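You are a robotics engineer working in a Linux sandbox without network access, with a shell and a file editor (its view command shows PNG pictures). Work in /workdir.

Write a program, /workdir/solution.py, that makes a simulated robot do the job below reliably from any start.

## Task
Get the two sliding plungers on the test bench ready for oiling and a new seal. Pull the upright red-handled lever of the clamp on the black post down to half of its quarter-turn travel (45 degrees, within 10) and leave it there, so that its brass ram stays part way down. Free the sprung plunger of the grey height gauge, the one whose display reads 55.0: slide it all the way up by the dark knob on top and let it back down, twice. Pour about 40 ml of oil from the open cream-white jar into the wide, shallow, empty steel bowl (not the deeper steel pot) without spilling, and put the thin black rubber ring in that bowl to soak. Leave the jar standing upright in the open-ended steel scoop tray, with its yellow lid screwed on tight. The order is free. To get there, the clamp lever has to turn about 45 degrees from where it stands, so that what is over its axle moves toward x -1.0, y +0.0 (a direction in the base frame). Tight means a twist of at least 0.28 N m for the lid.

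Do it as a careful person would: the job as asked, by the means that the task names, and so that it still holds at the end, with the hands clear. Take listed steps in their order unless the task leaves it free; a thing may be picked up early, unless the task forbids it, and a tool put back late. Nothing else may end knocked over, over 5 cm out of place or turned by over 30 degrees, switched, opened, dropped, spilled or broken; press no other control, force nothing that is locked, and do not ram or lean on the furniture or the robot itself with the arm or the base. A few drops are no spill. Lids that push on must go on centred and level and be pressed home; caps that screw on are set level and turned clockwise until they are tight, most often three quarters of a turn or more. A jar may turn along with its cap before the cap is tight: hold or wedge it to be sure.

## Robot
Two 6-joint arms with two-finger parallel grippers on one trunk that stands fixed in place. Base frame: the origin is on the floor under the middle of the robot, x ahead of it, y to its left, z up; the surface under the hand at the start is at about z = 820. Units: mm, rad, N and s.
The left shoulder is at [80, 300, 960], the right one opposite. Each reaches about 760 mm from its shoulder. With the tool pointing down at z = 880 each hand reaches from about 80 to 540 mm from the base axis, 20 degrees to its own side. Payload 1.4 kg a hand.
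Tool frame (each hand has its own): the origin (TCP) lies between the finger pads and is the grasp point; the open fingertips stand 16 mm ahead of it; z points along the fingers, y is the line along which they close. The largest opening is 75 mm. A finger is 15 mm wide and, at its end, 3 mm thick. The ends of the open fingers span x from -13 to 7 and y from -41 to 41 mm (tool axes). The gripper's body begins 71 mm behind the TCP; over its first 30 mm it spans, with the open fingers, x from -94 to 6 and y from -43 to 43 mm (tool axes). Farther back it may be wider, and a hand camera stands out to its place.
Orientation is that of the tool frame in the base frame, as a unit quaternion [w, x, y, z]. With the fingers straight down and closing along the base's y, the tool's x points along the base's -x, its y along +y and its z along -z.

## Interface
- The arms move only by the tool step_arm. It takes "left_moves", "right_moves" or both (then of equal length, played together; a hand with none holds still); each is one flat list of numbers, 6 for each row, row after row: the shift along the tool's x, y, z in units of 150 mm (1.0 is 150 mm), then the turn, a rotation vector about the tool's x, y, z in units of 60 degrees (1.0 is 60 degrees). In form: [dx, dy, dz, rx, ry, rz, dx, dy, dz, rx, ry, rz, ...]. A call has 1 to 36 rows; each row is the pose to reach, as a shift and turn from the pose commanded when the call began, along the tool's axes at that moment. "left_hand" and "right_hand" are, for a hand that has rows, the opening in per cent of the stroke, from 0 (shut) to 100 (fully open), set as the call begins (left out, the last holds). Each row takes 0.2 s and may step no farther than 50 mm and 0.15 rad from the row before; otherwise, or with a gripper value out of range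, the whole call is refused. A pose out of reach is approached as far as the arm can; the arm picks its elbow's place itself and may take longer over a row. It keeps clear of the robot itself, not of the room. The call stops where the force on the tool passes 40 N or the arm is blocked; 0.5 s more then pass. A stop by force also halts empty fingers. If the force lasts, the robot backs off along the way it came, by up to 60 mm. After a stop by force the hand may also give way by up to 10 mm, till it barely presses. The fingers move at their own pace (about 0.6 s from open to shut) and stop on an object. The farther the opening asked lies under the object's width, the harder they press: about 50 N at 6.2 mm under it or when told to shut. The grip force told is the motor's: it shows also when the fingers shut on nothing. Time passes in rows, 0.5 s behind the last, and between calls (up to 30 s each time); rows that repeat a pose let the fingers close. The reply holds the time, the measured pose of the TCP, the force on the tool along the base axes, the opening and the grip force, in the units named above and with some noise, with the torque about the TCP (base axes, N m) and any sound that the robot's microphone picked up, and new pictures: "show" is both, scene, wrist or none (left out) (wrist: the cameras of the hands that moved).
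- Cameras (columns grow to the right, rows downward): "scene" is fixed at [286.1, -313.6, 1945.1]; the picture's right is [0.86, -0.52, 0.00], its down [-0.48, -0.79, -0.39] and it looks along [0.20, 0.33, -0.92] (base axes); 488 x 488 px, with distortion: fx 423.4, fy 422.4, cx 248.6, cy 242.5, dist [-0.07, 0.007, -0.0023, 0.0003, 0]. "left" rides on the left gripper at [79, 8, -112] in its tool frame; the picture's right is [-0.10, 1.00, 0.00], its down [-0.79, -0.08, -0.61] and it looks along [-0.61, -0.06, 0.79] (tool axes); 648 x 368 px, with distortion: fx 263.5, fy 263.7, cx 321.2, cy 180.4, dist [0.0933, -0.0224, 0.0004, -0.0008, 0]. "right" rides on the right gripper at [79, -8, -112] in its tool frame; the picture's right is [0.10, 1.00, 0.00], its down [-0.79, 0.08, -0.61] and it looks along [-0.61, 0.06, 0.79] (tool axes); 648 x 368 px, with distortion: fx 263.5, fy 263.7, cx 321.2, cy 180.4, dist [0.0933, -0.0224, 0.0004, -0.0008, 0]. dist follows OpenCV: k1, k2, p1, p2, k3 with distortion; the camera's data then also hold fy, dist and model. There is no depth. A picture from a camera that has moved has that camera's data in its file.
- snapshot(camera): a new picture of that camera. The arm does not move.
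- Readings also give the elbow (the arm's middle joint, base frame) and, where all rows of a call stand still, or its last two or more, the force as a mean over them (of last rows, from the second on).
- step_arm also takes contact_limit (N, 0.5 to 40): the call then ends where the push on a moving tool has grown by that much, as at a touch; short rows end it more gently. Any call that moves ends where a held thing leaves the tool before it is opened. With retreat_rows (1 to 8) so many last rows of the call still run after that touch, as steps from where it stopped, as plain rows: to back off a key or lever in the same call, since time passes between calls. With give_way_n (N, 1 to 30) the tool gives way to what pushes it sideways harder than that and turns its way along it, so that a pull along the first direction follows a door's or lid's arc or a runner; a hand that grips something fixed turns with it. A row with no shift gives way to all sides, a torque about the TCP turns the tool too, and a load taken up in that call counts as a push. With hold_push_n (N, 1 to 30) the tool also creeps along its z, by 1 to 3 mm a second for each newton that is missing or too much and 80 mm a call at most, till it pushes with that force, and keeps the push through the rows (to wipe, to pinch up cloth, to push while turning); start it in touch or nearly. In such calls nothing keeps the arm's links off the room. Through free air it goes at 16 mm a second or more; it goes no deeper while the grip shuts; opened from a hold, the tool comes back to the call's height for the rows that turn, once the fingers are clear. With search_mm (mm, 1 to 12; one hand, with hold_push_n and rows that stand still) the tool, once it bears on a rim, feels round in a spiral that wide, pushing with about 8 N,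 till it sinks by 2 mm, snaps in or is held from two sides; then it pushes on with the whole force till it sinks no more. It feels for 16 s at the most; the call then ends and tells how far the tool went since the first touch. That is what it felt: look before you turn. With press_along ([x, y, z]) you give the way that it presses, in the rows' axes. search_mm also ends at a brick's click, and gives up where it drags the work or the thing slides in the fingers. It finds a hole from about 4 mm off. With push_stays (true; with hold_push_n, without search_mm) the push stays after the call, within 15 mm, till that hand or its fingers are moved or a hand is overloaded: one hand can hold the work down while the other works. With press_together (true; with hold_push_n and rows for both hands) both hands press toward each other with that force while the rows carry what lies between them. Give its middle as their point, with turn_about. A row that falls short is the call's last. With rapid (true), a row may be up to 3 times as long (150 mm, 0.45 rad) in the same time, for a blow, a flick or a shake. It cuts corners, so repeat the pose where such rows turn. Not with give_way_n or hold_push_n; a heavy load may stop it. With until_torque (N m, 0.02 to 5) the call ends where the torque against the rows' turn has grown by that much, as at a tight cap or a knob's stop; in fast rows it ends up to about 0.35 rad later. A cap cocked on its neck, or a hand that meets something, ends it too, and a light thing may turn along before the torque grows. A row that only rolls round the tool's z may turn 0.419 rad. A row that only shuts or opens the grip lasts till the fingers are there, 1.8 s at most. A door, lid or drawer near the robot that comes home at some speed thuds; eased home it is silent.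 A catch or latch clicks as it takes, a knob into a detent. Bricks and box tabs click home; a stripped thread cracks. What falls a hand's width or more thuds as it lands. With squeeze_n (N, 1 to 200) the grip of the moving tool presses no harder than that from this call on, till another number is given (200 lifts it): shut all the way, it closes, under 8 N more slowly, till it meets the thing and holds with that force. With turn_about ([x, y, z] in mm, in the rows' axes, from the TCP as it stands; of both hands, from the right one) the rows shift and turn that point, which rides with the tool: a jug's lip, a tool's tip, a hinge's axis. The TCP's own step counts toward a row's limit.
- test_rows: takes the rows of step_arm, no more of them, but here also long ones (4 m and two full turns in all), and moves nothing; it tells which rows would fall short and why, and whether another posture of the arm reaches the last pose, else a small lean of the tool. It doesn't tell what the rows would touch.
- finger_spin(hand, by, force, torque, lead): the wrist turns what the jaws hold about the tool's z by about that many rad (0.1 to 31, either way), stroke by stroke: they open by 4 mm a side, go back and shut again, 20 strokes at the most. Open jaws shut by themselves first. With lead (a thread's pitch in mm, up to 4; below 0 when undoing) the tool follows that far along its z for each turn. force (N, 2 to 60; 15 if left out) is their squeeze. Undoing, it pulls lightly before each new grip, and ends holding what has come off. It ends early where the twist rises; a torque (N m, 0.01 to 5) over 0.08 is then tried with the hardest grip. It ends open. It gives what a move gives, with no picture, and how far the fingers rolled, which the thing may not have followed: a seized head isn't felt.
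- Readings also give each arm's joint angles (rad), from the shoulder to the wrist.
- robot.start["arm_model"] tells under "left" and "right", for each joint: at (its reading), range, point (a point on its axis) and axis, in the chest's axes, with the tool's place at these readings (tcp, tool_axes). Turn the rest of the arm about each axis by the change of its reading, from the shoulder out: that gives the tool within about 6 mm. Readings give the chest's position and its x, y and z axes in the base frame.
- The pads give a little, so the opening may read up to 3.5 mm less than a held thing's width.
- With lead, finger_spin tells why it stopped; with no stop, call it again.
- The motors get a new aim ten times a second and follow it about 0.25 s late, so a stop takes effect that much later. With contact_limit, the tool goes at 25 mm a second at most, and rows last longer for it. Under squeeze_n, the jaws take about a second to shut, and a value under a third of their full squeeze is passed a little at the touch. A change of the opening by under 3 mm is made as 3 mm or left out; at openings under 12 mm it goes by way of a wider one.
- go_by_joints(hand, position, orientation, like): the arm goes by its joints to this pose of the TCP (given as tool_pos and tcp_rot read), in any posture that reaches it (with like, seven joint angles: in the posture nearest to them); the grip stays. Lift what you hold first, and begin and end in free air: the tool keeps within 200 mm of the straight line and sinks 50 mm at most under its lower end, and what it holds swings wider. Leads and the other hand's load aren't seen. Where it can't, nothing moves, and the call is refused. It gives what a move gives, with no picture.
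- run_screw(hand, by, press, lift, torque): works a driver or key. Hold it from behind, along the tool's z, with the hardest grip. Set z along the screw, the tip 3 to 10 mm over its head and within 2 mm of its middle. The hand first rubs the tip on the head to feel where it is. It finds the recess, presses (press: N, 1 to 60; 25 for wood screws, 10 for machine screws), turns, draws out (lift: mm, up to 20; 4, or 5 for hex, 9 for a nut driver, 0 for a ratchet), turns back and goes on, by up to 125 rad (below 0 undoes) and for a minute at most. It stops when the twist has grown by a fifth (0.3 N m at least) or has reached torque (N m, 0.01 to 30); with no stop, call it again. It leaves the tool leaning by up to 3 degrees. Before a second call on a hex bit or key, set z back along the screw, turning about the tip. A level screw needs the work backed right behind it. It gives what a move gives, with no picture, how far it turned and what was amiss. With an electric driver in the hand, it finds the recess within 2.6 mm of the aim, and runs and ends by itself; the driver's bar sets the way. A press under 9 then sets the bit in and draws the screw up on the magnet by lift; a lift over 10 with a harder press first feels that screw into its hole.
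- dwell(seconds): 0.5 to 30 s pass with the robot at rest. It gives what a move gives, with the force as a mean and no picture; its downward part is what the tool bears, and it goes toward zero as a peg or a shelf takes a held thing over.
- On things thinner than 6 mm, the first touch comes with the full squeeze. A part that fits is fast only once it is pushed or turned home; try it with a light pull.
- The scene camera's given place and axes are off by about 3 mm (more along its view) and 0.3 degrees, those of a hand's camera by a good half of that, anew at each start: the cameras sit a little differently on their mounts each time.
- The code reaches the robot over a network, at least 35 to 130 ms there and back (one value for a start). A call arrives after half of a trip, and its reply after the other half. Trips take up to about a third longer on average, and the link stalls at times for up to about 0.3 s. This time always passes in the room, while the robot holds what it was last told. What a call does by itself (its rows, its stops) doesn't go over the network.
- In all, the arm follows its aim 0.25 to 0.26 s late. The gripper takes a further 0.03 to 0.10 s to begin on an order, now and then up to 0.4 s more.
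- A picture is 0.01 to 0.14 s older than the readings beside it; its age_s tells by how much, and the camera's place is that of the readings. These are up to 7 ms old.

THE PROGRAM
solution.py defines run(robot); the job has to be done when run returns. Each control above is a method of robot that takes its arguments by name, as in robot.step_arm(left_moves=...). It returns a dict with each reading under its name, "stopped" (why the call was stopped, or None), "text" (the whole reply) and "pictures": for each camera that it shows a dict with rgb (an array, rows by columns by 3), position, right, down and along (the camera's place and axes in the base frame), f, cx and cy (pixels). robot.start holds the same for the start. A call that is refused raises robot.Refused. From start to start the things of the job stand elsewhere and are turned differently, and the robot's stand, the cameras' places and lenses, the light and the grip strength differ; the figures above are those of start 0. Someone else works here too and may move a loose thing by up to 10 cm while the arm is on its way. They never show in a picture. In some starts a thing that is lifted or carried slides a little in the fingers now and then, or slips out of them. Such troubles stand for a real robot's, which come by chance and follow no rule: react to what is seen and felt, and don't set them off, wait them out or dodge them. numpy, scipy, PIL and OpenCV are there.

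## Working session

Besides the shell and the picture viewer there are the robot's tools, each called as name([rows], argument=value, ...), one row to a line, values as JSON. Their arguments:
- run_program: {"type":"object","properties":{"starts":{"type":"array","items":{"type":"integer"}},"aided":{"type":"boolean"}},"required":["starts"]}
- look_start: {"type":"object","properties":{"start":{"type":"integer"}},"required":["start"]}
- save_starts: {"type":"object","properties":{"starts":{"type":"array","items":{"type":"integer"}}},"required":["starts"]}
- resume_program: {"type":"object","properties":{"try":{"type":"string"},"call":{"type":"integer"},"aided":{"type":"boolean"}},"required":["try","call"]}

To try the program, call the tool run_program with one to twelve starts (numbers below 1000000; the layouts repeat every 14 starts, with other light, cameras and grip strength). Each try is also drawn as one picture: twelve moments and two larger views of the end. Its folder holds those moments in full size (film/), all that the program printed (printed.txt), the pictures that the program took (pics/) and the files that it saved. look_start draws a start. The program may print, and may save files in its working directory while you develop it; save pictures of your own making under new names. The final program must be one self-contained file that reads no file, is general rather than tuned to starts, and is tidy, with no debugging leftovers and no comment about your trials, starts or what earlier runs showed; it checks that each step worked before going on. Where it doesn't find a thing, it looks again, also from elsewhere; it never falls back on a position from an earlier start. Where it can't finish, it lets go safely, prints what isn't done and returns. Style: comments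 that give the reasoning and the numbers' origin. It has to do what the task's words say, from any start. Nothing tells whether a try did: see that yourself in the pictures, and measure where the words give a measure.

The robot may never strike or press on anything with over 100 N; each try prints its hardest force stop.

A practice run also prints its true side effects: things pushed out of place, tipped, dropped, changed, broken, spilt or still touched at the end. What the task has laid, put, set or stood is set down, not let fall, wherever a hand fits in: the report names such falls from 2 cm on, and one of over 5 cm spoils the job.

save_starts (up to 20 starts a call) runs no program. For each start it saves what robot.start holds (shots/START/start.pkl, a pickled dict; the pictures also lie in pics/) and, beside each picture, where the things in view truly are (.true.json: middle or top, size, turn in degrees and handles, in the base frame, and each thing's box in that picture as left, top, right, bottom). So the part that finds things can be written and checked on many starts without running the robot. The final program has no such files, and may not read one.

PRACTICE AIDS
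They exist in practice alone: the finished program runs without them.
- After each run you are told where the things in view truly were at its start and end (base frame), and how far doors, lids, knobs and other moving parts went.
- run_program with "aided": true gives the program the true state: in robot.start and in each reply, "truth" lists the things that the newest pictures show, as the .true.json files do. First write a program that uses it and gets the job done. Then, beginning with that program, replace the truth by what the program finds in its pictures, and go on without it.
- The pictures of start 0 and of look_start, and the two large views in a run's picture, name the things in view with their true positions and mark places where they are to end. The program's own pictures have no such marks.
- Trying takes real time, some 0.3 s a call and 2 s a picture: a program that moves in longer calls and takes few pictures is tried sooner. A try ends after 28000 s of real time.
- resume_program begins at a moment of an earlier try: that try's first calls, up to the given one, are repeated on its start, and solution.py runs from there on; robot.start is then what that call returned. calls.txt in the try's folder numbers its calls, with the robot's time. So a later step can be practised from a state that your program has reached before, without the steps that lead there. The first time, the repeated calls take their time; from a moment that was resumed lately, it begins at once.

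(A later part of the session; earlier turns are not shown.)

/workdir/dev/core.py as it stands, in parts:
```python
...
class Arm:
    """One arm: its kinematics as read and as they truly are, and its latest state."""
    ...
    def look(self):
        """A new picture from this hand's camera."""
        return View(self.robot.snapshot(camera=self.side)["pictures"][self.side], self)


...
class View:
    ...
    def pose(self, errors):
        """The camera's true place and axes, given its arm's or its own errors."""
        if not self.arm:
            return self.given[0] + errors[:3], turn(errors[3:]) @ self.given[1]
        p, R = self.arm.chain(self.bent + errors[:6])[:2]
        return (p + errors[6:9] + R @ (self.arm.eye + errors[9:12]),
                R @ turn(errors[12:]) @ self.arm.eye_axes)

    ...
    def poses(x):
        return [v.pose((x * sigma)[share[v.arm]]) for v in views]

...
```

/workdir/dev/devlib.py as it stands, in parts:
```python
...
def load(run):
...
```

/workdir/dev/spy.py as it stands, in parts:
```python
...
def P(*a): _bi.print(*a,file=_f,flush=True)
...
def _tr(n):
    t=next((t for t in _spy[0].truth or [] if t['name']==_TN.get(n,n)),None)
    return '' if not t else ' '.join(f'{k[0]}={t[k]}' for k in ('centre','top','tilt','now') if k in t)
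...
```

```bash
cd /workdir/dev; cat hands.py
```

```text
# ------------------------------------------------------- handling loose things

# Postures for a look round, for the left hand (mirrored for the right): x, y, height over the
# bench, heading, pitch and roll. They stay over the loose things and short of the fixtures,
# and bend the wrist in many ways so that each joint's error shows by itself.
SURVEY = [(300, 370, 165, 10, 85, 0), (340, 290, 160, 25, 75, 70), (330, 190, 160, -15, 88, -55),
          (390, 120, 150, -40, 65, 0), (350, 80, 160, -25, 80, 45), (400, 210, 175, -50, 70, -45),
          (440, 300, 170, -20, 72, 20), (290, 250, 190, -10, 60, -15)]
FACING_BACK = [(400, 120, 280, -5, 24, 0), (400, 320, 285, -22, 24, 0)]     # toward the fixtures
PARK = (250, 420, 200, 30, 65, 0)       # out of the way and out of the scene camera's sight line
OVERHEAD = 120.0        # an empty hand travels this high: well over the closed jar, the tallest thing
SKIM = 18.0             # a load travels only this far over what is under it, so a slip is harmless
# How far from its foot an arm can still point straight down over the standing jar; the
# left one has to do so higher up, with the lid.
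TOP_REACH = {"left": 415.0, "right": 445.0}


def posture(arm, spec, shift=0.0):
    x, y, h, head, pitch, roll = spec
    return at_height((x - shift, arm.out * (y + shift)), h + abs(shift)), aim(arm.out * head, pitch, arm.out * roll)


def hand_shape(arm, opening):
    """Balls that cover the fingers, the gripper's face and the camera: x, y, z and radius."""
    corners = [finger_corners(opening, side) for side in (-1, 1)]
    fingers = np.vstack([np.linspace(c[:4], c[4:], 7).reshape(-1, 3) for c in corners])
    face = plan_grid(-94, 7, -43, 44, -71, 21.5).reshape(-1, 3)
    return np.vstack([np.pad(np.vstack([fingers, face]), ((0, 0), (0, 1))), [*arm.eye, 25]])


def beside(points, posts):
    """The level distance from each point to each post's wall."""
    return np.linalg.norm(points[..., None, :2] - posts[:, :2], axis=-1) - posts[:, 2]


def clearance(shape, poses, posts):
    """The least gap between these balls, at these tool poses, and the posts."""
    points = np.array([p + shape[:, :3] @ R.T for p, R in poses])
    side, above = beside(points, posts), points[..., 2:] - BENCH - posts[:, 3]
    gap = np.hypot(np.maximum(side, 0), np.maximum(above, 0)) + np.minimum(np.maximum(side, above), 0)
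    return float((gap - shape[:, 3:]).min())


class Load:
    """What a hand holds: its foot and axes in the tool frame, and where it was taken."""

    def __init__(self, arm, thing, foot):
        self.arm, self.thing, self.width, self.origin = arm, thing, arm.opening, foot
        self.foot, self.axes = arm.R.T @ (foot - arm.p), arm.R.T

    def pose(self):
        return self.arm.p + self.arm.R @ self.foot, self.arm.R @ self.axes

    def measure(self, view):
        """Find it afresh in the hand, as it may slide in the fingers. Tells whether it shows."""
        foot, axes, share = fit([view], self.thing.edges, *self.pose(), HELD)
        if share >= FOUND:
            self.foot, self.axes = self.arm.R.T @ (foot - self.arm.p), self.arm.R.T @ axes
        return share >= FOUND

    def standing(self, spot, R):
        """The tool's pose, with axes near R, at which it stands upright on the spot."""
        R = align(R @ self.axes[:, 2], UP) @ R
        return spot - R @ self.foot, R


class Bench:
    """Both arms and what is known of the bench: looking, taking, carrying and setting down."""

    def __init__(self, robot):
        self.robot = robot
        self.left, self.right = self.arms = Arm(robot, "left"), Arm(robot, "right")
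        self.left.other, self.right.other = self.right, self.left
        self.ring, self.lid, self.jar, self.closed, self.bowl, self.tray = things()
        self.loose = [self.ring, self.lid, self.jar, self.bowl, self.tray]      # lying about by themselves
        self.scene_errors = self.front = self.gauge = self.clamp = None
        self.rounds = 0     # looks round so far
        self.tries = 0      # failed tries at the present step

    def shift(self, count):
        """0 at first, then ever other offsets: what is tried again is tried from elsewhere."""
        return (0, 25, -25, 45, -45)[count % 5]

    def scene(self):
        return View(self.robot.snapshot(camera="scene")["pictures"]["scene"], errors=self.scene_errors)

    def look_round(self):
        """Picture the bench from many sides, learn the arms' errors, and find everything."""
        shift, self.rounds = self.shift(self.rounds) / 2, self.rounds + 1
        down, back = [], []
        for arm in self.arms:
            self.rise(arm)
        for arm in self.arms:
            for spec in SURVEY + (FACING_BACK if self.gauge is None or self.clamp is None else []):
                self.travel(arm, *posture(arm, spec, shift))
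                (down if spec in SURVEY else back).append(arm.look())
            self.park(arm)
        down.append(self.scene())
        if self.scene_errors is None:
            errors, agreeing = calibrate(down, self.arms)
            if min(agreeing) < 5:
                raise Trouble("too few pictures of the bench agree to tell where the hands truly are")
            self.scene_errors, self.front = errors, bench_front(down)
        for thing in self.loose:
            thing.search(down)
        if back:
            for view in back:
                view.place(view.arm.errors)
            self.gauge = red_patch(back, 176, 191, 45)      # the height of the display's digits
            self.clamp = red_patch(back, AXLE_AT + LEVER_L - 25, AXLE_AT + LEVER_L + 25, 2 * GRIP_R)

    def check_places(self, needed):
        """With the arms parked, make sure that nothing has been moved; else look round again."""
        if self.scene_errors is not None:
            view = self.scene()
            for thing in self.loose:
                if thing.sure:
                    thing.sure = fit([view], thing.edges, thing.foot, thing.axes, STANDING / 3, (2, 2))[2] >= 0.5
        if self.scene_errors is None or any(not t.sure and (t in needed or t.foot is not None) for t in self.loose):
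            self.look_round()

    def need(self, *wanted):
        for thing in wanted:
            if not thing.sure:
                raise Trouble(f"the {thing.name} was not found")

    def see(self, arm, thing):
        """Take a close look at a thing to learn just where it stands. Returns the picture."""
        view = arm.look()
        if arm.load:
            arm.load.measure(view)
            view = view.without(arm.load.thing.outline(*arm.load.pose(), margin=2))
        foot, axes, share = fit([view], thing.edges, at_height(thing.foot, 0), thing.axes, STANDING)
        if share < FOUND or norm(foot - thing.foot) > 18:
            thing.search([view, self.scene()], box_round(thing.foot, 130))
            raise Trouble(f"the {thing.name} is not where it was")
        thing.foot, thing.axes = foot, axes
        return view

    def posts(self, *but):
        """All that is in the way, as upright cylinders."""
        fixtures = [[*p[:2], 45, 320] for p in (self.gauge, self.clamp) if p is not None]
        return np.vstack([np.reshape(fixtures, (-1, 4)), [[0, 0, 100, 1000]]]       # and the robot's trunk
                         + [t.posts() for t in self.loose if t not in but and t.foot is not None])

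    def overhead(self, arm, p, R):
        """This pose, raised until the whole hand is over all loose things."""
        shape = hand_shape(arm, WIDE)
        lowest = p[2] + (shape[:, :3] @ R[2] - shape[:, 3]).min()
        return p + max(0, BENCH + OVERHEAD - lowest) * UP, R

    def rise(self, arm):
        p, R = self.overhead(arm, *arm.true_pose(arm.goal))
        if p[2] > arm.p[2] + 10:
            arm.line(p, R)

    def travel(self, arm, p, R, opening=WIDE):
        """Take an empty hand over everything to a pose, or to above it."""
        self.rise(arm)
        arm.play(arm.sweep([arm.nearest(*self.overhead(arm, p, R))]), opening)

    def park(self, arm):
        p, R = posture(arm, PARK)
        if norm(arm.p - p) > 30:
            self.travel(arm, p, R)

    def carry(self, arm, p, R):
        """Take a load to a pose, or to above it: low, and round things sooner than over them."""
        load = arm.load
        poses = [arm.true_pose(arm.goal)] + arm.between(p, R, 15)
        line, axes = (np.array(part) for part in zip(*poses))
        outline = np.pad(load.thing.outline(load.foot, load.axes), ((0, 0), (0, 1)))
        shape = np.vstack([hand_shape(arm, arm.opening), outline])
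        offsets, posts = np.einsum("nij,kj->nki", axes, shape[:, :3]), self.posts(load.thing)
        posts = posts[posts[:, 3] < OVERHEAD]
        bow = np.sin(np.linspace(0, np.pi, len(line)))[:, None] * level(heading(line[-1] - line[0]) + 90)
        routes = []
        for swerve in (0, 30, -30, 60, -60, 90, -90):
            route = line + swerve * bow
            near = beside(route[:, None] + offsets, posts) < SKIM + shape[:, 3:]
            under = (near * posts[:, 3]).max(2)
            route[:, 2] = BENCH + SKIM + (under + shape[:, 3] - offsets[..., 2]).max(1)
            overhang = np.maximum(self.front + load.thing.radius - route[:, 0], 0)
            far = np.maximum(route[:, 0] - max(line[0, 0], line[-1, 0], 480), 0)
            routes.append((route[:, 2].mean() + 5 * (overhang + far).mean() + 0.03 * abs(swerve), route))
        route = min(routes, key=lambda r: r[0])[1]
        route[[0, -1], 2] = np.maximum(route[[0, -1], 2], line[[0, -1], 2])
        # Climb and sink at 45 degrees at most, so that the trailing arm cuts no corner.
        apart = np.linalg.norm(route[:, None, :2] - route[:, :2], axis=2)
        route[:, 2] = (route[:, 2] - apart).max(1)
        arm.follow(list(zip(route, axes)), step=16, most=30)

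    def suitability(self, thing, spots, arms):
        """With how many mm to spare these arms could work on the thing from above at each spot."""
        posts = self.posts(thing)
        # Beside something tall, the fingers need room too.
        room = (beside(spots, posts) - thing.radius - np.where(posts[:, 3] > 20, 40, 12)).min(-1)
        reach = [TOP_REACH[arm.side] - np.linalg.norm((spots - arm.points[0])[..., :2], axis=-1) for arm in arms]
        return np.min([room, spots[..., 0] - self.front - thing.radius - 8] + reach, axis=0)

    def free_spot(self, thing, arms):
        """A spot near the thing that suits these arms, or None."""
        spots = plan_grid(self.front, 500, -400, 400, BENCH, 5).reshape(-1, 3)
        spare = self.suitability(thing, spots, arms)
        best = (np.minimum(spare, 20) - 0.03 * np.linalg.norm(spots - thing.foot, axis=1)).argmax()
        return spots[best] if spare[best] >= 0 else None

    def grasp_point(self, thing, foot, R):
        height, depth, _ = thing.hold
        return foot + height * UP - depth * R[:, 2]

    def choose_grasp(self, arms, thing, pitches, goal=None):
        """The arm and the axes that take a thing, and bring it to the goal, most steeply
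        and with most room round the hand; None if there are none."""
        posts, choices = self.posts(thing), []
        for arm, pitch, swing in itertools.product(arms, pitches, range(-45, 91, 15)):
            poses = []
            for foot in [thing.foot] + ([] if goal is None else [goal]):
                R = aim(arm.facing(foot) + swing, pitch)
                poses.append((self.grasp_point(thing, foot, R), R))
            if all(arm.solve(p + 10 * unit(p - arm.points[0]), R) is not None for p, R in poses):
                ways = [(p - back * R[:, 2], R) for p, R in poses for back in (0, 35, 70)]
                gap = clearance(hand_shape(arm, WIDE), ways, posts)
                if gap > 5:
                    merit = min(gap, 20) + 0.2 * pitch - 0.08 * abs(swing - self.shift(self.tries))
                    choices.append((merit, arm, poses[0][1]))
        return max(choices, key=lambda c: c[0])[1:] if choices else None

    def approach(self, arm, thing, R, aside=0.0):
        """Come at a thing along the fingers, and correct the aim by two looks on the way.
        Returns the point at which to take it, and the pictures with its place in each."""
        def point():
            return self.grasp_point(thing, thing.foot, R) + aside * R[:, 1]

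        self.travel(arm, point() - 120 * R[:, 2], R)
        looks = []
        for back in (120, 70):
            arm.line(point() - back * R[:, 2], R)
            looks.append((self.see(arm, thing), thing.foot))
        return point(), looks

    def reach_round(self, arm, thing, R):
        """Bring the open fingers round a thing. Returns the looks taken on the way."""
        p, looks = self.approach(arm, thing, R)
        arm.line(p - 35 * R[:, 2], R, step=12)
        arm.line(p, R, step=7)
        return looks

    def shut_on(self, arm, thing):
        """Shut the fingers, and check by their opening that the thing is between them."""
        arm.grip(0)
        width = thing.hold[2]
        if not max(width - 6, width / 2) < arm.opening < width + 4:     # the pads give up to 3.5 mm
            raise Trouble(f"the fingers shut to {arm.opening} mm, not on the {thing.name}")
        arm.load = Load(arm, thing, thing.foot)

    def take(self, arm, R, thing):
        self.reach_round(arm, thing, R)
        self.shut_on(arm, thing)

    def lower(self, arm, p, R):
        """Lower a load until it rests at this pose, and let go of it."""
        arm.line(p + 12 * UP, R, step=10)
        # Aimed 7 mm too low, the soft arm presses with about 3 N.
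        arm.line(p - 7 * UP, R, step=4, touching=True, hold=1)
        thing, foot = arm.load.thing, arm.load.pose()[0]
        if foot[2] > (p + R @ arm.load.foot)[2] + 9:
            raise Trouble(f"something is under the {thing.name}")
        arm.line(at_height(p, arm.p[2] - BENCH), R, touching=True)
        thing.foot, arm.load = foot, None
        arm.grip(min(WIDE, thing.hold[2] + 15))

    def back_off(self, arm, distance=70.0):
        p, R = arm.true_pose(arm.goal)
        arm.line(p - distance * R[:, 2], R, step=12)

    def set_down(self, arm, spot):
        """Carry the load to a spot and leave it there, with the open fingers still round it."""
        R = yaw(arm.facing(spot) - arm.facing(arm.p)) @ arm.R
        self.carry(arm, *arm.load.standing(spot, R))
        arm.load.measure(arm.look())
        self.lower(arm, *arm.load.standing(spot, R))

    def move(self, thing, spot):
        grasp = self.choose_grasp(self.arms, thing, (90, 80, 70, 62, 55, 45), spot)
        if grasp is None:
            raise Trouble(f"no hand can take the {thing.name} where it is")
        arm = grasp[0]
        self.take(*grasp, thing)
        self.set_down(arm, spot)
        self.back_off(arm, 90)
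        self.see(arm, thing)
        self.park(arm)

    def spot_for(self, thing, arm):
        """A spot at which this arm, and the other too if it can be, reaches a thing from above."""
        for arms in (self.arms, [arm]):
            spot = self.free_spot(thing, arms)
            if spot is not None:
                return spot
        raise Trouble(f"there is no free spot for the {thing.name}")

    def from_above(self, arm, thing):
        """Axes with which this arm takes a thing from straight above. A thing that stands
        too far off or too tight for that is first moved, with the fingers at a slant."""
        for _ in range(3):
            grasp = self.choose_grasp([arm], thing, [90])
            if grasp and (thing is self.lid or self.suitability(thing, thing.foot, [arm]) > -12):
                return grasp[1]
            self.move(thing, self.spot_for(thing, arm))
        raise Trouble(f"the {thing.name} cannot be taken from above")

    def let_go(self):
        """After a mishap: set down what is still held, open the hands and park them."""
        for arm in (self.right, self.left):
            if arm.holding():
                load = arm.load
                free = beside(load.origin, self.posts(load.thing)).min() > load.thing.radius + 5
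                self.set_down(arm, load.origin if free else self.spot_for(load.thing, arm))
            elif arm.load:
                arm.load.thing.sure, arm.load = False, None
            if norm(arm.p - posture(arm, PARK)[0]) > 30:
                arm.grip(WIDE if arm.opening > 25 else 40)
                self.back_off(arm)
                self.park(arm)
```

```bash
cd /workdir/dev; cat job.py spy.py build.sh; ls ../runs/024_start7
```

```text
# -------------------------------------------------------------------- the job

DOSE = 40.0             # ml, from the task
LEVER_GOAL = 45.0       # degrees, from the task
TIGHT = 0.65            # N m as read: the task's 0.28, the joints' friction of up to 0.15, and a margin
# The lid finds the neck from a few mm off if it goes on as by hand: tilted, hooked over the
# near side of the rim, pushed across and then levelled. Each key holds its offset away from
# the robot, the height of its lower edge's centre, and its tilt.
HOOK = np.array([(-7, 100, 13), (-7, 90.5, 13), (3, 89.5, 13), (4.5, 85, 7), (5, 80, 0), (5, 73, 0)])
SEATED = 83.5           # a lid on its thread has that edge at 80, one that rides on the rim at 87


class Job(Bench):
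    def __init__(self, robot):
        super().__init__(robot)
        self.oil_at_first = None    # ml
        self.oil_now = None
        self.tight = False
        self.strokes = 0
        self.axle = None

    # The ring goes in before the oil, which keeps the fingers dry.

    def soak_ring(self):
        arm, ring, bowl = self.right, self.ring, self.bowl
        self.need(bowl)
        if not ring.sure or norm(ring.foot - bowl.foot) < BOWL_R:      # it may have fallen in already
            self.travel(arm, *self.over_bowl())
        else:
            self.take_ring()
            self.carry(arm, *self.over_bowl())
            self.see(arm, bowl)
            # A little toward the robot, as the fingers' roots stand out the other way.
            p, R = self.over_bowl()
            tips = bowl.foot - 8 * level(arm.facing(p)) - arm.load.foot[1] * R[:, 1]
            self.lower(arm, tips + (BOWL_FLOOR + 4) * UP - 16 * R[:, 2], R)
        arm.line(*self.over_bowl(), step=15)
        arm.grip(WIDE)
        view = self.see(arm, bowl)
        if not ring.search([view], box_round(bowl.foot, 45)) or norm(ring.foot - bowl.foot) > BOWL_R - RING_R:
            ring.sure = False
            raise Trouble("the ring does not show in the bowl")
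        self.loose.remove(ring)

    def over_bowl(self):
        """A pose from which the right hand sees into the bowl, and can go down into it."""
        for pitch in (80, 72, 64, 56):
            R = aim(self.right.facing(self.bowl.foot), pitch)
            if self.right.solve(self.bowl.foot + 40 * UP, R) is not None:
                return self.bowl.foot + 125 * UP, R
        raise Trouble("the bowl is out of reach")

    def take_ring(self):
        """Pinch the ring's wall, one fingertip inside it and one outside."""
        arm, ring = self.right, self.ring
        posts, choices = self.posts(ring), []
        for pitch, swing, aside in itertools.product((90, 80, 70), range(-90, 91, 15), (RING_R, -RING_R)):
            R = aim(arm.facing(ring.foot) + swing, pitch)
            p = self.grasp_point(ring, ring.foot, R) + aside * R[:, 1]
            if arm.solve(p + 10 * unit(p - arm.points[0]), R) is not None:
                gap = min(clearance(hand_shape(arm, 22), [(p, R)], posts),
                          clearance(hand_shape(arm, WIDE), [(p - 70 * R[:, 2], R)], posts))
                choices.append((min(gap, 15) + 0.5 * pitch - 0.05 * abs(swing - self.shift(self.tries)), R, aside))
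        if not choices:
            raise Trouble("the ring is out of reach")
        _, R, aside = max(choices, key=lambda c: c[0])
        p = self.approach(arm, ring, R, aside)[0]
        arm.grip(22)
        arm.line(p + 14 * UP, R, step=8)
        arm.line(p - 6 * UP, R, step=5, touching=True)      # the fingertips must rest on the bench
        self.shut_on(arm, ring)

    # The oil is dosed by tilt: a jar held still keeps just what lies lower than its lip.

    def pour_oil(self):
        arm, jar = self.right, self.jar
        self.need(jar, self.bowl)
        R = self.from_above(arm, jar)
        for _ in range(3):
            self.gauge_oil(self.reach_round(arm, jar, R))
            missing = DOSE - (self.oil_at_first - self.oil_now)
            if missing < 6:
                break
            self.shut_on(arm, jar)
            self.tip_out(missing)
            self.set_down(arm, self.spot_for(jar, self.left))
            R = aim(heading(-arm.R[:, 0]), 90)
            self.back_off(arm)
        else:
            raise Trouble("too little oil has left the jar")
        self.back_off(arm)
        print(f"poured {DOSE - missing:.0f} ml of {self.oil_at_first:.0f}")

    def gauge_oil(self, looks):
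        """Read the level in the standing jar from the looks on the way in and one more."""
        looks = looks + [(self.see(self.right, self.jar), self.jar.foot)]
        height = oil_height([oil_profile(*look) for look in looks])
        if height is None:
            raise Trouble("the oil's level does not show")
        self.oil_now = oil_volume(height)
        if self.oil_at_first is None:
            self.oil_at_first = self.oil_now

    def tip_out(self, ml):
        """Tilt the jar's mouth toward the robot, over the bowl, until this much has run out."""
        arm, bowl, load = self.right, self.bowl, self.right.load
        tilts = np.arange(95.0, 20, -0.5)
        kept = [oil_kept(t) for t in tilts]
        onset, final = np.interp([self.oil_now, self.oil_now - ml], kept, tilts)
        head = arm.facing(bowl.foot)

        def pose(tilt):
            up = load.axes[:, 2]
            R = aim(head, 90 - tilt) @ align(up, -UP)
            lip = load.foot + JAR_H * up + (MOUTH_R + 1) * unit(np.cross(up, [0, 1, 0]))
            # The jar's foot stays 12 mm over the rim; later it is the camera that has to.
            t = np.radians(tilt)
            height = max(BOWL_H + 12 + JAR_H * np.cos(t) + (JAR_R - MOUTH_R - 1) * np.sin(t), 115)
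            return bowl.foot - 8 * level(head) + height * UP - R @ lip, R

        def tip(start, end, by, hold=0):
            angles = np.linspace(start, end, int(np.ceil(abs(end - start) / by)) + 1)[1:]
            arm.follow([pose(t) for t in angles], hold=hold)

        first = next((t for t in range(20, int(onset) - 8, 5) if arm.solve(*pose(t - 3)) is not None), None)
        if first is None:
            raise Trouble("the bowl is too far off to pour into")
        self.carry(arm, *pose(first))
        self.see(arm, bowl)
        tip(first, onset - 5, 3)
        load.measure(arm.look())
        tip(onset - 5, final - 3, 0.6)
        tip(final - 3, final, 0.6, hold=25)
        tip(final, first, 3)

    # The lid is started on the bench. The jar would turn along there before the lid is
    # tight, so it is then lifted by the lid, for the other hand to hold.

    def stow_jar(self):
        arm = self.left
        self.need(*self.loose)
        if self.closed not in self.loose:
            self.start_lid()
        if not self.tight:
            if not arm.load:
                self.take(arm, self.from_above(arm, self.closed), self.closed)
            self.tighten()
        self.put_in_tray()

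    def twist(self, degrees, push=None):
        """Turn the left hand clockwise about the axis of the lid in it."""
        arm = self.left
        p, R = arm.true_pose(arm.goal)
        centre = vec(*arm.load.foot[:2], 0)
        turns = [R @ yaw(a) for a in np.linspace(0, degrees, int(abs(degrees) / 6) + 2)[1:]]
        arm.follow([(p + (R - T) @ centre, T) for T in turns], hold=2, touching=True, push=push)

    def start_lid(self):
        """Put the lid on the jar's thread, give it a third of a turn, and lift the jar by it."""
        arm, jar, lid = self.left, self.jar, self.lid
        self.from_above(arm, jar)
        self.take(arm, self.from_above(arm, lid), lid)
        head = arm.facing(jar.foot)

        def pose(offset, height, tilt):     # rolled back, to leave the wrist its whole turn
            R = aim(head, 90 - tilt, -100)
            return jar.foot + offset * level(head) + height * UP - R @ arm.load.foot, R

        for attempt in range(5):
            p, R = pose(0, 114, 0)
            (arm.line if attempt else functools.partial(self.carry, arm))(p + 7 * level(head + 90), R)
            self.see(arm, jar)
            if arm.load.axes[2, 2] > -np.cos(np.radians(7)):
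                raise Trouble("the lid has turned in the fingers")
            arm.line(*pose(HOOK[0, 0], 108, HOOK[0, 2]), step=6)
            arm.line(*pose(*HOOK[0]), step=4)
            keys = np.vstack([np.linspace(a, b, 5)[1:] for a, b in zip(HOOK, HOOK[1:])])
            arm.follow([pose(*key) for key in keys[:12]], most=6, touching=True)
            if arm.load.pose()[0][2] < jar.foot[2] + SEATED + 3.5:
                arm.follow([pose(*key) for key in keys[12:]], most=6, touching=True)
                if arm.load.pose()[0][2] < jar.foot[2] + SEATED:
                    break
            arm.line(*pose(0, 108, 8), step=5, touching=True)
        else:
            raise Trouble("the lid does not go onto the jar's neck")
        foot, press = arm.load.pose()[0], -11 * UP      # enough to keep the jar from turning along
        arm.line(*arm.load.standing(at_height(foot, LID_SEAT + 1), aim(head, 90, -100)), touching=True, push=press)
        self.twist(120, press)
        self.twist(0)
        on_lid, arm.load = arm.load, Load(arm, self.closed, at_height(arm.load.pose()[0], 0))
        self.loose = [self.closed] + [t for t in self.loose if t not in (jar, lid)]
        self.closed.foot, self.closed.sure = arm.load.origin, True
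        arm.line(arm.p + SKIM * UP, step=6)
        expected = arm.load.foot
        if not arm.load.measure(arm.look()) or norm(arm.load.foot - expected) > 10:
            arm.load = on_lid
            self.loose = [jar, lid] + self.loose[1:]
            arm.line(arm.p + 20 * UP, step=6)
            raise Trouble("the jar does not hang on its lid")

    def tighten(self):
        left, right, load = self.left, self.right, self.left.load
        # High enough for the right hand's camera, which hangs below its level fingers; and
        # leaning so that neither wrist comes to a stop.
        place = at_height((300, 160), 140)
        up = unit(UP - 0.32 * level(left.facing(place)) + 0.18 * level(right.facing(place)))
        R = align(UP, up) @ aim(left.facing(place), 90, -95)
        self.carry(left, place + 95 * UP, R)
        load.measure(left.look())
        foot, axes = load.pose()
        up = axes[:, 2]
        ahead = unit(np.cross(up, np.cross(level(right.facing(foot)), up)))
        R = np.c_[-up, np.cross(up, ahead), ahead]
        self.travel(right, foot + 27 * up - 130 * ahead, R)
        for back in (100, 60):
            right.line(foot + 27 * up - back * ahead, R, step=12)
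            foot, axes, share = fit([right.look()], closed_jar_edges, foot, axes, vec(5, 5, 5, 2, 2, 0.01))
            if share < FOUND:
                raise Trouble("the right hand does not see the jar that it is to hold")
            up = axes[:, 2]
        right.line(foot + 27 * up - 30 * ahead, R, step=8)
        right.line(foot + 27 * up, R, step=6)
        right.grip(0)
        if abs(right.opening - 2 * JAR_R) > 6:
            raise Trouble("the right hand has not got hold of the jar")
        turned = 0
        while True:
            twist = (left.torque - right.torque) @ up / 2
            if twist > TIGHT or turned > 500:       # a thread has under two turns
                break
            by = 15 if twist < 0.2 else 4
            if np.degrees(left.goal[5] - left.limits[5, 0]) < by + 6:
                self.twist(-5)
                left.load = None
                left.grip(2 * LID_R + 12)
                left.load, load.width = load, 0
                self.twist(-150)
                left.line(left.p + 4 * left.R[:, 2])
                left.grip(0)
                load.width, load.foot = left.opening, left.R.T @ (foot - left.p)
            self.twist(by)
            turned += by
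        self.tight = twist > TIGHT
        self.twist(-6)      # unwind the arms, not the lid
        right.grip(WIDE)
        self.back_off(right, 120)
        self.park(right)
        if not self.tight:
            raise Trouble("the lid turns without getting tight")

    def put_in_tray(self):
        arm, jar, tray = self.left, self.closed, self.tray

        def floor():
            return tray.foot + TRAY_FLOOR * UP

        def upright(swing):
            return arm.load.standing(floor(), aim(arm.facing(tray.foot) + swing, 90))

        if arm.load:
            poses = [upright(swing) for swing in (0, -30, 30, -60, 60, -90, 90)]
            R = next((R for p, R in poses if arm.solve(p + 10 * UP, R) is not None), None)
            if R is None:       # too far for fingers that point down: take it anew at a slant
                self.set_down(arm, self.spot_for(jar, arm))
                self.back_off(arm)
        if not arm.load:
            grasp = self.choose_grasp([arm], jar, (90, 80, 70, 62, 55), floor())
            if grasp is None:
                raise Trouble("the jar cannot be brought to the tray")
            self.take(*grasp, jar)
            R = yaw(arm.facing(tray.foot) - arm.facing(jar.foot)) @ grasp[1]
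        self.carry(arm, *arm.load.standing(floor() + (tray.height + 15) * UP, R))
        self.see(arm, tray)
        arm.line(*arm.load.standing(floor() + (tray.height + 10) * UP, R))
        arm.line(*arm.load.standing(floor() + 35 * UP, R), step=10)
        self.lower(arm, *arm.load.standing(floor(), R))
        self.back_off(arm)
        view = self.see(arm, jar).without(jar.outline(jar.foot, jar.axes, margin=2))
        foot, _, share = fit([view], tray.edges, tray.foot, tray.axes, STANDING)
        if share < FOUND or norm(foot - jar.foot) > 25:
            raise Trouble("the jar does not show in the middle of the tray")

    # The fixtures come last, as the pulled lever stands out toward the bowl.

    def home_in(self, arm, R, middle, edges, name):
        """Come at an upright handle with open fingers. Returns where it truly is."""
        self.travel(arm, middle - 140 * R[:, 2], R, opening=60)
        views = []
        for back in (140, 80, 40):
            arm.line(middle - back * R[:, 2], R)
            views.append(arm.look())
            found, _, share = fit(views[-2:], edges, middle, np.eye(3), vec(5, 5, 2, 0.01, 0.01, 0.01), (5, 3, 2, 2))
            if share >= FOUND:
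                middle = found
        if share < FOUND:
            raise Trouble(f"the {name} does not show")
        return middle

    def free_plunger(self):
        if self.gauge is None:
            self.look_round()
        if self.gauge is None:
            raise Trouble("the height gauge was not found")
        knob = at_height(self.gauge + [12, 0, 0], KNOB_AT)      # the display is on the head's front
        arm = self.left if knob[1] > 0 else self.right
        R = aim(arm.facing(knob) + self.shift(self.tries) / 2, 15)
        knob = self.home_in(arm, R, knob, knob_edges, "gauge's knob")
        while self.strokes < 2:
            arm.line(knob, R, step=8)
            arm.grip(0)
            if abs(arm.opening - 2 * KNOB_R) > 4:
                raise Trouble("the fingers are not on the gauge's knob")
            # Its travel is 40 mm. It is at its stop when a further 12 mm of aim, some 5 N,
            # raise it no more.
            heights = [arm.p[2]]
            for aimed in (60, 72):
                arm.line(knob + aimed * UP, R, step=6, touching=True, hold=2)
                heights.append(arm.p[2])
            held = arm.opening > KNOB_R
            arm.line(knob - 4 * UP, R, step=6, touching=True, hold=1)
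            arm.grip(60)
            arm.line(knob - 40 * R[:, 2], R, step=10)
            if not held or heights[2] - heights[0] < 33 or heights[2] - heights[1] > 5:
                raise Trouble("the plunger did not come up to its stop")
            found, _, share = fit([arm.look()], knob_edges, knob, np.eye(3), vec(1, 2, 4, 0.01, 0.01, 0.01), (5, 3, 2))
            if share < FOUND or abs(found[2] - knob[2]) > 4:
                raise Trouble("the plunger does not show back down")
            self.strokes += 1
        self.back_off(arm, 100)

    def pull_lever(self):
        if self.clamp is None:
            self.look_round()
        if self.clamp is None:
            raise Trouble("the clamp's lever was not found")
        arm = self.left if self.clamp[1] > 0 else self.right

        def pose(angle):    # the hand turns less than the lever: the round grip pivots in the pads
            return self.axle + LEVER_L * lever_way(angle), aim(0, 15 - angle / 3)

        def measure():
            views = []
            for side in (-1, 1):        # from the front, the lever's swing would hardly show
                self.travel(arm, self.axle + [-210, 130 * side, 80], aim(-30 * side, 18), opening=60)
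                views.append(arm.look())
            angle = lever_angle(views, self.axle)
            if angle is None:
                raise Trouble("the lever's angle does not show")
            return angle

        if self.axle is None:
            grip = at_height(self.clamp, AXLE_AT + LEVER_L)
            self.axle = self.home_in(arm, aim(0, 15), grip, lever_edges, "lever") - LEVER_L * UP
            angle = 0.0
        else:
            angle = measure()
        for _ in range(3):
            p, R = pose(angle)
            if norm(arm.p - p) > 60:
                self.travel(arm, p - 100 * R[:, 2], R, opening=60)
            arm.line(p - 35 * R[:, 2], R, step=15)
            arm.line(p, R, step=8)
            arm.grip(0, squeeze=15)
            if abs(arm.opening - 2 * GRIP_R) > 4:
                raise Trouble("the fingers are not on the lever")
            # The hand trails its aim, and the lever trails the hand by some 3 degrees.
            goal, aimed = LEVER_GOAL + 0.06 * (LEVER_GOAL - angle), angle
            for _ in range(3):
                arm_at = arm.p - self.axle
                short = goal - np.degrees(np.arctan2(-arm_at[0], arm_at[2]))
                if abs(short) < 1.5:
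                    break
                steps = np.linspace(aimed, aimed + short, int(abs(short) / 3) + 2)[1:]
                arm.follow([pose(a) for a in steps], touching=True, hold=1)
                aimed += short
            arm.grip(60)
            self.back_off(arm, 110)
            angle = measure()
            if abs(angle - LEVER_GOAL) < 6:
                print(f"the lever stands at {angle:.0f} degrees")
                return
        raise Trouble(f"the lever stays at {angle:.0f} degrees")

    def attempt(self, step, needed):
        """Try a step until it has worked, tidying up after each mishap. Tells whether it has."""
        for self.tries in range(6):
            try:
                self.let_go()
                if needed:
                    self.check_places(needed)
                step()
                for arm in self.arms:
                    self.park(arm)
                return True
            except Trouble as why:
                print(f"trouble: {why}")
        return False


def run(robot):
    job = Job(robot)
    steps = [("put the ring in the bowl", job.soak_ring, [job.ring, job.bowl]),
             ("pour the oil", job.pour_oil, [job.jar, job.bowl]),
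             ("close the jar tight and stand it in the tray", job.stow_jar, [job.jar, job.closed, job.lid, job.tray]),
             ("work the gauge's plunger twice", job.free_plunger, []),
             ("pull the lever half way", job.pull_lever, [])]
    undone = [name for name, step, needed in steps if not job.attempt(step, needed)]
    if not job.attempt(job.let_go, []):
        undone.append("clear the hands")
    print("not done: " + "; ".join(undone) if undone else "all done")


import pickle as _pk, builtins as _bi, traceback as _tb
_f=open('out.txt','w')
def P(*a): _bi.print(*a,file=_f,flush=True)
def print(*a): P('>>>',*a); _bi.print(*a)
class Spy:
    def __init__(s,r): s.r=r; s.start=r.start; s.Refused=r.Refused; s.log=[]; s.tag=''; s.truth=r.start.get('truth'); s.n=0; s.t=0
    def __getattr__(s,n):
        f=getattr(s.r,n)
        def g(**kw):
            r=f(**kw); s.n+=1; s.t=r.get('time',s.t)
            if r.get('truth'): s.truth=r['truth']
            if r.get('stopped'): P('   STOP',s.n,r['stopped'][:110])
            snd=[l for l in r['text'].split('\n') if 'heard' in l]
            if snd: P('   ',snd)
            s.log.append((n,kw,{k:x for k,x in r.items() if k!='pictures'},s.tag)); return r
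        return g
_views=[]; _spy=[]; _plays=[]; _arms=[]; _fits=[]; _stack=[]
_TN={'ring':'rubber o-ring','lid':'lid','bowl':'weighing bowl','jar':'assembly oil jar','closed_jar':'assembly oil jar','tray':'steel scoop tray goal','knob':'gauge lifting knob','lever':'clamp lever'}
def _tr(n):
    t=next((t for t in _spy[0].truth or [] if t['name']==_TN.get(n,n)),None)
    return '' if not t else ' '.join(f'{k[0]}={t[k]}' for k in ('centre','top','tilt','now') if k in t)
_vi=View.__init__
def _init(self,*a,**k):
    _vi(self,*a,**k); self.i=len(_views); _views.append(self); self.tag='.'.join(_stack[-2:]); self.call=_spy[0].n; self.truth=_spy[0].truth
    if self.arm: self.opening=self.arm.opening
View.__init__=_init
_pl=Arm.play
def _play(self,qs,opening=None,**o):
    e=dict(side=self.side,q0=self.q.copy(),qs=np.array(qs),opening=opening,o=o,call=_spy[0].n,tag='.'.join(_stack)); _plays.append(e)
    try: _pl(self,qs,opening,**o)
    finally:
        e.update(q1=self.q.copy(),F=self.force,T=self.torque,open=self.opening)
        if 'look_round' not in _stack and 'park' not in _stack and 'travel' not in _stack:
            P(f'    {_spy[0].n} {self.side[0]} n{len(qs)} p={self.p.round(1)} e={(self.p-self.true_pose(qs[-1])[0]).round(1)} F={self.force.round(0)} o={self.opening}'+(f' T={self.torque[2]:.2f}/{self.other.torque[2]:.2f}' if 'twist' in _stack else ''))
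Arm.play=_play
_ai=Arm.__init__
def _ainit(self,*a): _ai(self,*a); _arms.append(self)
Arm.__init__=_ainit
_fit=fit
def fit(views,edges,centre,axes,freedom,*a):
    r=_fit(views,edges,centre,axes,freedom,*a); n=edges.__name__[:-6]
    _fits.append(dict(views=[v.i for v in views],name=n,c0=centre,a0=axes,r=r,tag='.'.join(_stack),clear=None if views[0].clear is _views[views[0].i].clear else np.packbits(views[0].clear>0),freedom=freedom))
    if 'look_round' not in _stack: P(f'  fit v{views[-1].i} {n} {r[0].round(1)} d={(r[0]-centre).round(1)} tilt={np.degrees(np.arccos(min(1,r[1][2,2]))):.1f} share={r[2]:.2f}',_tr(n))
    return r
_oh=oil_height
def oil_height(ps):
    h=_oh(ps); P('  OIL',h,h and round(oil_volume(h),1),[(float(SLICES[np.nanargmax(p)]),round(float(np.nanmax(p)),2)) for p in ps if np.isfinite(p).any()]); return h
_la=lever_angle
def lever_angle(*a):
    r=_la(*a); P('  LEVER',r,_tr('lever')); return r
def _wrap(cls,name):
    f=getattr(cls,name)
    def g(self,*a,**k):
        _stack.append(name); _spy[0].tag=name
        if name not in('travel','park','see','twist','let_go'): P(f'[{_spy[0].n} t{_spy[0].t}] {name}',*[getattr(x,'name',getattr(x,'side',np.round(x,1) if isinstance(x,(np.ndarray,float)) and np.ndim(x)<2 else '')) for x in a])
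        try: return f(self,*a,**k)
        finally:
            _stack.pop()
            if name=='look_round': P('  found',[(t.name,t.sure,None if t.foot is None else t.foot[:2].round()) for t in self.loose],self.front,self.gauge,self.clamp)
    setattr(cls,name,g)
for _n in 'look_round check_places see travel park carry approach shut_on lower set_down move let_go soak_ring take_ring pour_oil gauge_oil tip_out stow_jar twist start_lid tighten put_in_tray home_in free_plunger pull_lever'.split(): _wrap(Job,_n)
_run=run
def run(robot):
    np.set_printoptions(precision=2,suppress=True,linewidth=200)
    r=Spy(robot); _spy.append(r)
    try: _run(r)
    except Exception: P(_tb.format_exc()); raise
    finally:
        arms={a.side:{k:x for k,x in a.__dict__.items() if k not in('robot','other','load')} for a in _arms}
        V=[dict(v.__dict__,arm=v.arm.side if v.arm else None,rgb=cv2.imencode('.png',v.rgb)[1],clear=cv2.imencode('.png',v.clear)[1]) for v in _views]
        _pk.dump(dict(arms=arms,views=V,calls=r.log,truth0=robot.start.get('truth'),plays=_plays,fits=_fits,start={k:x for k,x in robot.start.items() if k!='pictures'}),open('log.pkl','wb'))
#!/bin/bash
cd /workdir/dev; cat core.py edges.py models.py find.py hands.py job.py "$@" > ../solution.py; python -m py_compile ../solution.py && wc -l ../solution.py
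calls.txt
film
film.png
log.pkl
out.txt
pics
printed.txt
solution.py
```

View /workdir/runs/024_start7/film.png

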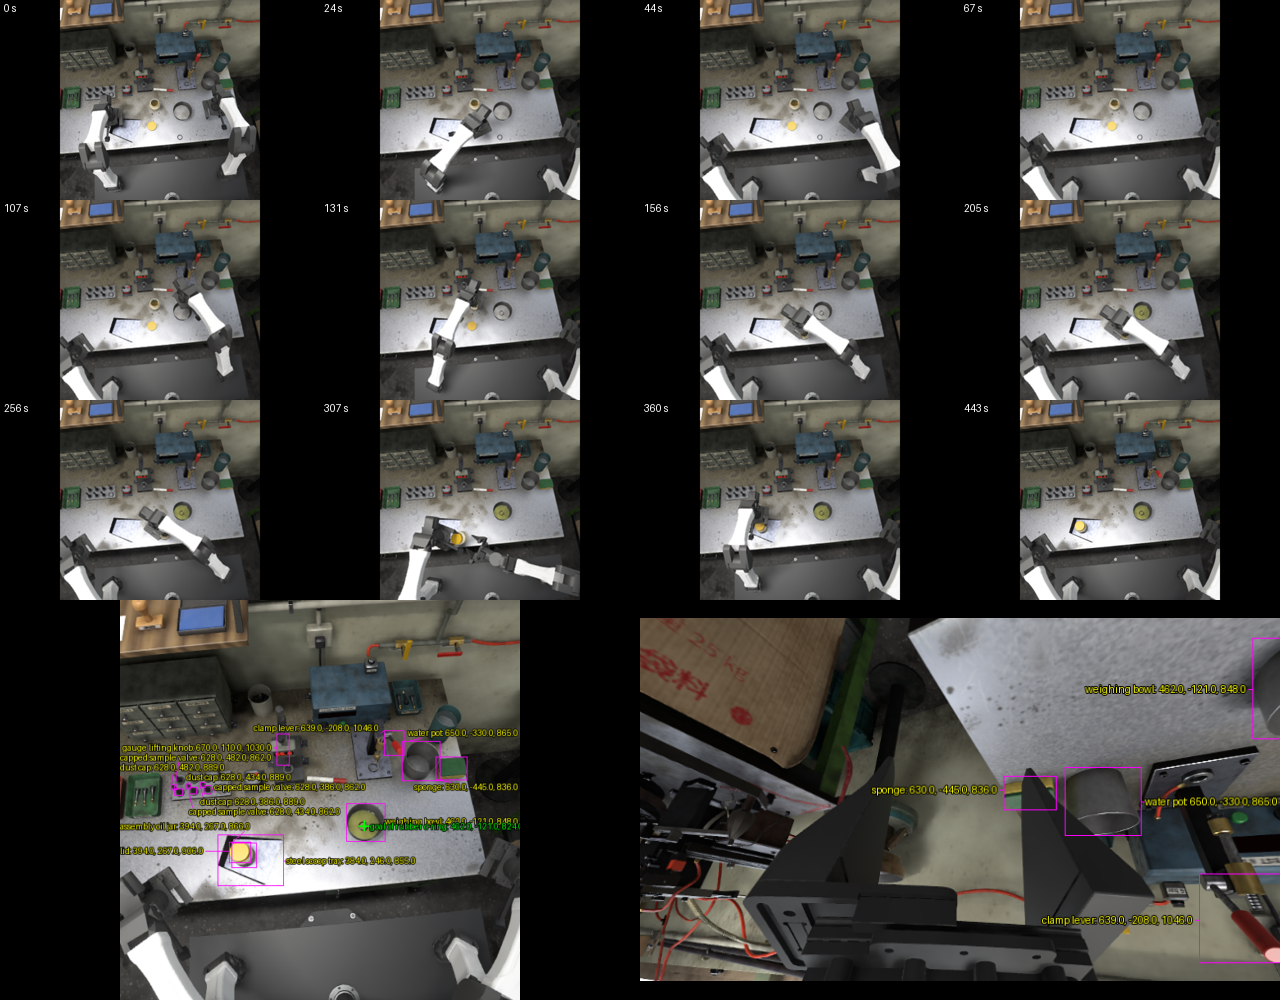

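```bash
cd /workdir; cat runs/024_start7/printed.txt; cat dev/devlib.py dev/show.py
```

```text
poured 35 ml of 119
the lever stands at 50 degrees
all done
import pickle,sys,os,time
from core import *
np.set_printoptions(precision=2,suppress=True,linewidth=170)
class FakeRobot:
    def __init__(s,start): s.start=start
def arms_of(s):
    r=FakeRobot(pickle.load(open(f'/workdir/shots/{s}/start.pkl','rb'))); return Arm(r,'left'),Arm(r,'right')
def save(name,rgb,sc=1):
    if sc!=1: rgb=cv2.resize(rgb,None,fx=sc,fy=sc,interpolation=cv2.INTER_CUBIC)
    cv2.imwrite('/workdir/v/'+name+'.png',rgb[...,::-1] if rgb.ndim==3 else rgb)
def tile(ims,cols):
    h=max(i.shape[0] for i in ims); w=max(i.shape[1] for i in ims); rows=(len(ims)+cols-1)//cols
    M=np.zeros((rows*h,cols*w,3),np.uint8)
    for k,i in enumerate(ims): M[k//cols*h:k//cols*h+i.shape[0],k%cols*w:k%cols*w+i.shape[1]]=i if i.ndim==3 else i[...,None]
    return M
import glob
def load(run):
    if not os.path.isdir(run): run=sorted(glob.glob(f'/workdir/runs/{run}*'))[-1]
    d=pickle.load(open(run+'/log.pkl','rb')); arms={}
    for k,x in d['arms'].items(): a=Arm.__new__(Arm); a.__dict__.update(x); a.load=None; arms[k]=a
    V=[]
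    for x in d['views']: v=View.__new__(View); v.__dict__.update(x); v.arm=arms.get(x['arm']); V.append(v)
    for v in V:
        if v.rgb.ndim<3: v.rgb=cv2.imdecode(v.rgb,1); v.clear=cv2.imdecode(v.clear,0)
    d['V']=V; d['A']=arms; return d
def truth(T,name): return next((t for t in T if t['name']==name and 'centre' in t),None)
def draw(v,curves,box=None,sc=4,gamma=1):
    if box is None:
        uv=v.pixels(np.vstack(curves)); lo=np.maximum(uv.min(0)-15,0).astype(int); hi=(uv.max(0)+15).astype(int); box=(*lo,*hi)
    im=v.rgb[box[1]:box[3],box[0]:box[2]]; im=(255*(im/255.)**gamma).astype(np.uint8)
    im=cv2.resize(im,None,fx=sc,fy=sc,interpolation=cv2.INTER_CUBIC)
    cols=[(255,0,0),(0,255,0),(0,128,255),(255,0,255),(0,255,255)]
    for k,c in enumerate(curves):
        for u in (v.pixels(c)-box[:2]+.5)*sc-.5: cv2.circle(im,(int(round(u[0])),int(round(u[1]))),1,cols[k%5],-1)
    return im
def side_view(v,c,w,h0,h1,sc=5,gamma=0.7,n=None):
    d=unit((c-v.o)*[1,1,0]) if n is None else n; r=np.cross(d,UP); a,b=np.meshgrid(np.arange(-w,w,1/sc),np.arange(h1,h0,-1/sc))
    G=at_height(c,0)+a[...,None]*r+b[...,None]*UP
    im=cv2.remap(v.rgb,v.pixels(G).astype(np.float32),None,cv2.INTER_CUBIC); im=(255*(im/255.)**gamma).astype(np.uint8)
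    for k in range(-w//10*10,w,10): im[::4,int((k+w)*sc)]=(255,0,0) if k==0 else (0,255,0)
    for k in range(h0//10*10+10,h1,10):
        im[int((h1-k)*sc),::4]=(0,255,0); cv2.putText(im,str(k),(0,int((h1-k)*sc)),0,.4,(255,255,0))
    return im
exec(open('/workdir/dev/edges.py').read())
def shape_fit(views,edges,x0,sig,reaches=(4,3,2,2,2)):
    x=np.array(x0,float); sig=np.array(sig,float)
    for reach in reaches:
        J,S,C=[],[],[]
        for v in views:
            E=edges(v,x); D=[edges(v,x+np.eye(len(x))[k]*1e-4) for k in range(len(x))]
            for g,(cur,name,kind) in enumerate(E):
                if any(len(d[g][0][0])!=len(cur[0]) for d in D): continue
                p,n,s,c=find_edges(v,cur,name,kind,reach)
                if not len(p): continue
                idx=[np.flatnonzero((cur[0]==q).all(1))[0] for q in p]; uv=v.pixels(p)
                J.append(np.stack([((v.pixels(d[g][0][0][idx])-uv)*n).sum(1)*1e4 for d in D],1)*sig); S.append(s); C.append(c)
        J,S,C=np.vstack(J),np.concatenate(S),np.concatenate(C); st=np.zeros(len(x))
        for wd in (reach/2,reach/3,reach/4,reach/4):
            w=C/(1+((S-J@st)/wd)**2)**2; st=np.linalg.solve(J.T@(J*w[:,None])+np.eye(len(x)),J.T@(w*S))
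        x+=st*sig
    return x,float((C*(np.abs(S)<1)).mean())
def plot(x,ys,lo=None,hi=None,w=560,h=300,title='',xt=5,cols=None):
    im=np.full((h,w,3),255,np.uint8); ys=[np.asarray(y,float) for y in ys]
    lo=min(np.nanmin(y) for y in ys) if lo is None else lo; hi=max(np.nanmax(y) for y in ys) if hi is None else hi
    X=lambda a:(np.asarray(a)-x[0])/(x[-1]-x[0])*(w-1); Y=lambda a:(h-15)*(1-(a-lo)/(hi-lo+1e-9))
    for t in np.arange(np.ceil(x[0]/xt)*xt,x[-1],xt): cv2.line(im,(int(X(t)),0),(int(X(t)),h),(220,220,220)); cv2.putText(im,'%g'%t,(int(X(t))-6,h-3),0,.35,(0,0,0))
    C=cols or [(255,0,0),(0,160,0),(0,0,255),(255,0,255),(0,180,180),(200,150,0),(0,0,0),(128,128,128)]
    for k,y in enumerate(ys):
        ok=np.isfinite(y); cv2.polylines(im,[(np.c_[X(x),np.clip(Y(np.nan_to_num(y)),-50,h+50)][ok]*16).astype(np.int32)],False,C[k%len(C)],1,cv2.LINE_AA,4)
    cv2.putText(im,f'{title} [{lo:.3g},{hi:.3g}]',(3,12),0,.45,(0,0,0)); cv2.rectangle(im,(0,0),(w-1,h-1),(0,0,0)); return im
SURV=[f'022_start{s}' for s in (28,29,30,31,32,33,34,36,37,38,40,41)]+['006']
def survey(run):
    d=load(run); T={}
    for v in [None]+d['V']:
        for t in (d['truth0'] if v is None else v.truth or []):
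            T.setdefault(t['name']+('' if 'centre' in t else ' goal'),t)
    return d,T
exec(open('/workdir/dev/models.py').read())
for _p in ('find','hands','job'): exec(open(f'/workdir/dev/{_p}.py').read())
NAMES=dict(ring='rubber o-ring',lid='lid',bowl='weighing bowl',jar='assembly oil jar')
from devlib import *
# show.py run pattern [cols] [side]
import re
d=load(sys.argv[1]); ims=[]
for i,v in enumerate(d['V']):
    if re.search(sys.argv[2],v.tag+'/'+(v.arm.side if v.arm else 'scene')):
        im=np.ascontiguousarray(v.rgb[::-1,::-1][90:,104:-104] if v.arm else v.rgb); cv2.putText(im,f'{i} {v.tag}',(3,14),0,.5,(0,255,0)); ims.append(im)
save('a',tile(ims,int(sys.argv[3]) if len(sys.argv)>3 else 4))
```

```bash
cd /workdir/dev; cat >> spy.py <<'EOF'
_fo=Arm.follow
def _follow(self,poses,step=25.0,most=0,hold=0,**o):
    _fo(self,poses,step,most,hold,**o)
    if hold>=20:
        self.look(); ax=self.load.pose()[1][:,2]; gx=(poses[-1][1]@self.load.axes)[:,2]
        P('  HOLD aimed %.1f believed %.1f'%(np.degrees(np.arccos(gx[2])),np.degrees(np.arccos(ax[2]))),_tr('jar'))
Arm.follow=_follow
EOF
./build.sh spy.py
```

```text
1701 ../solution.py
```

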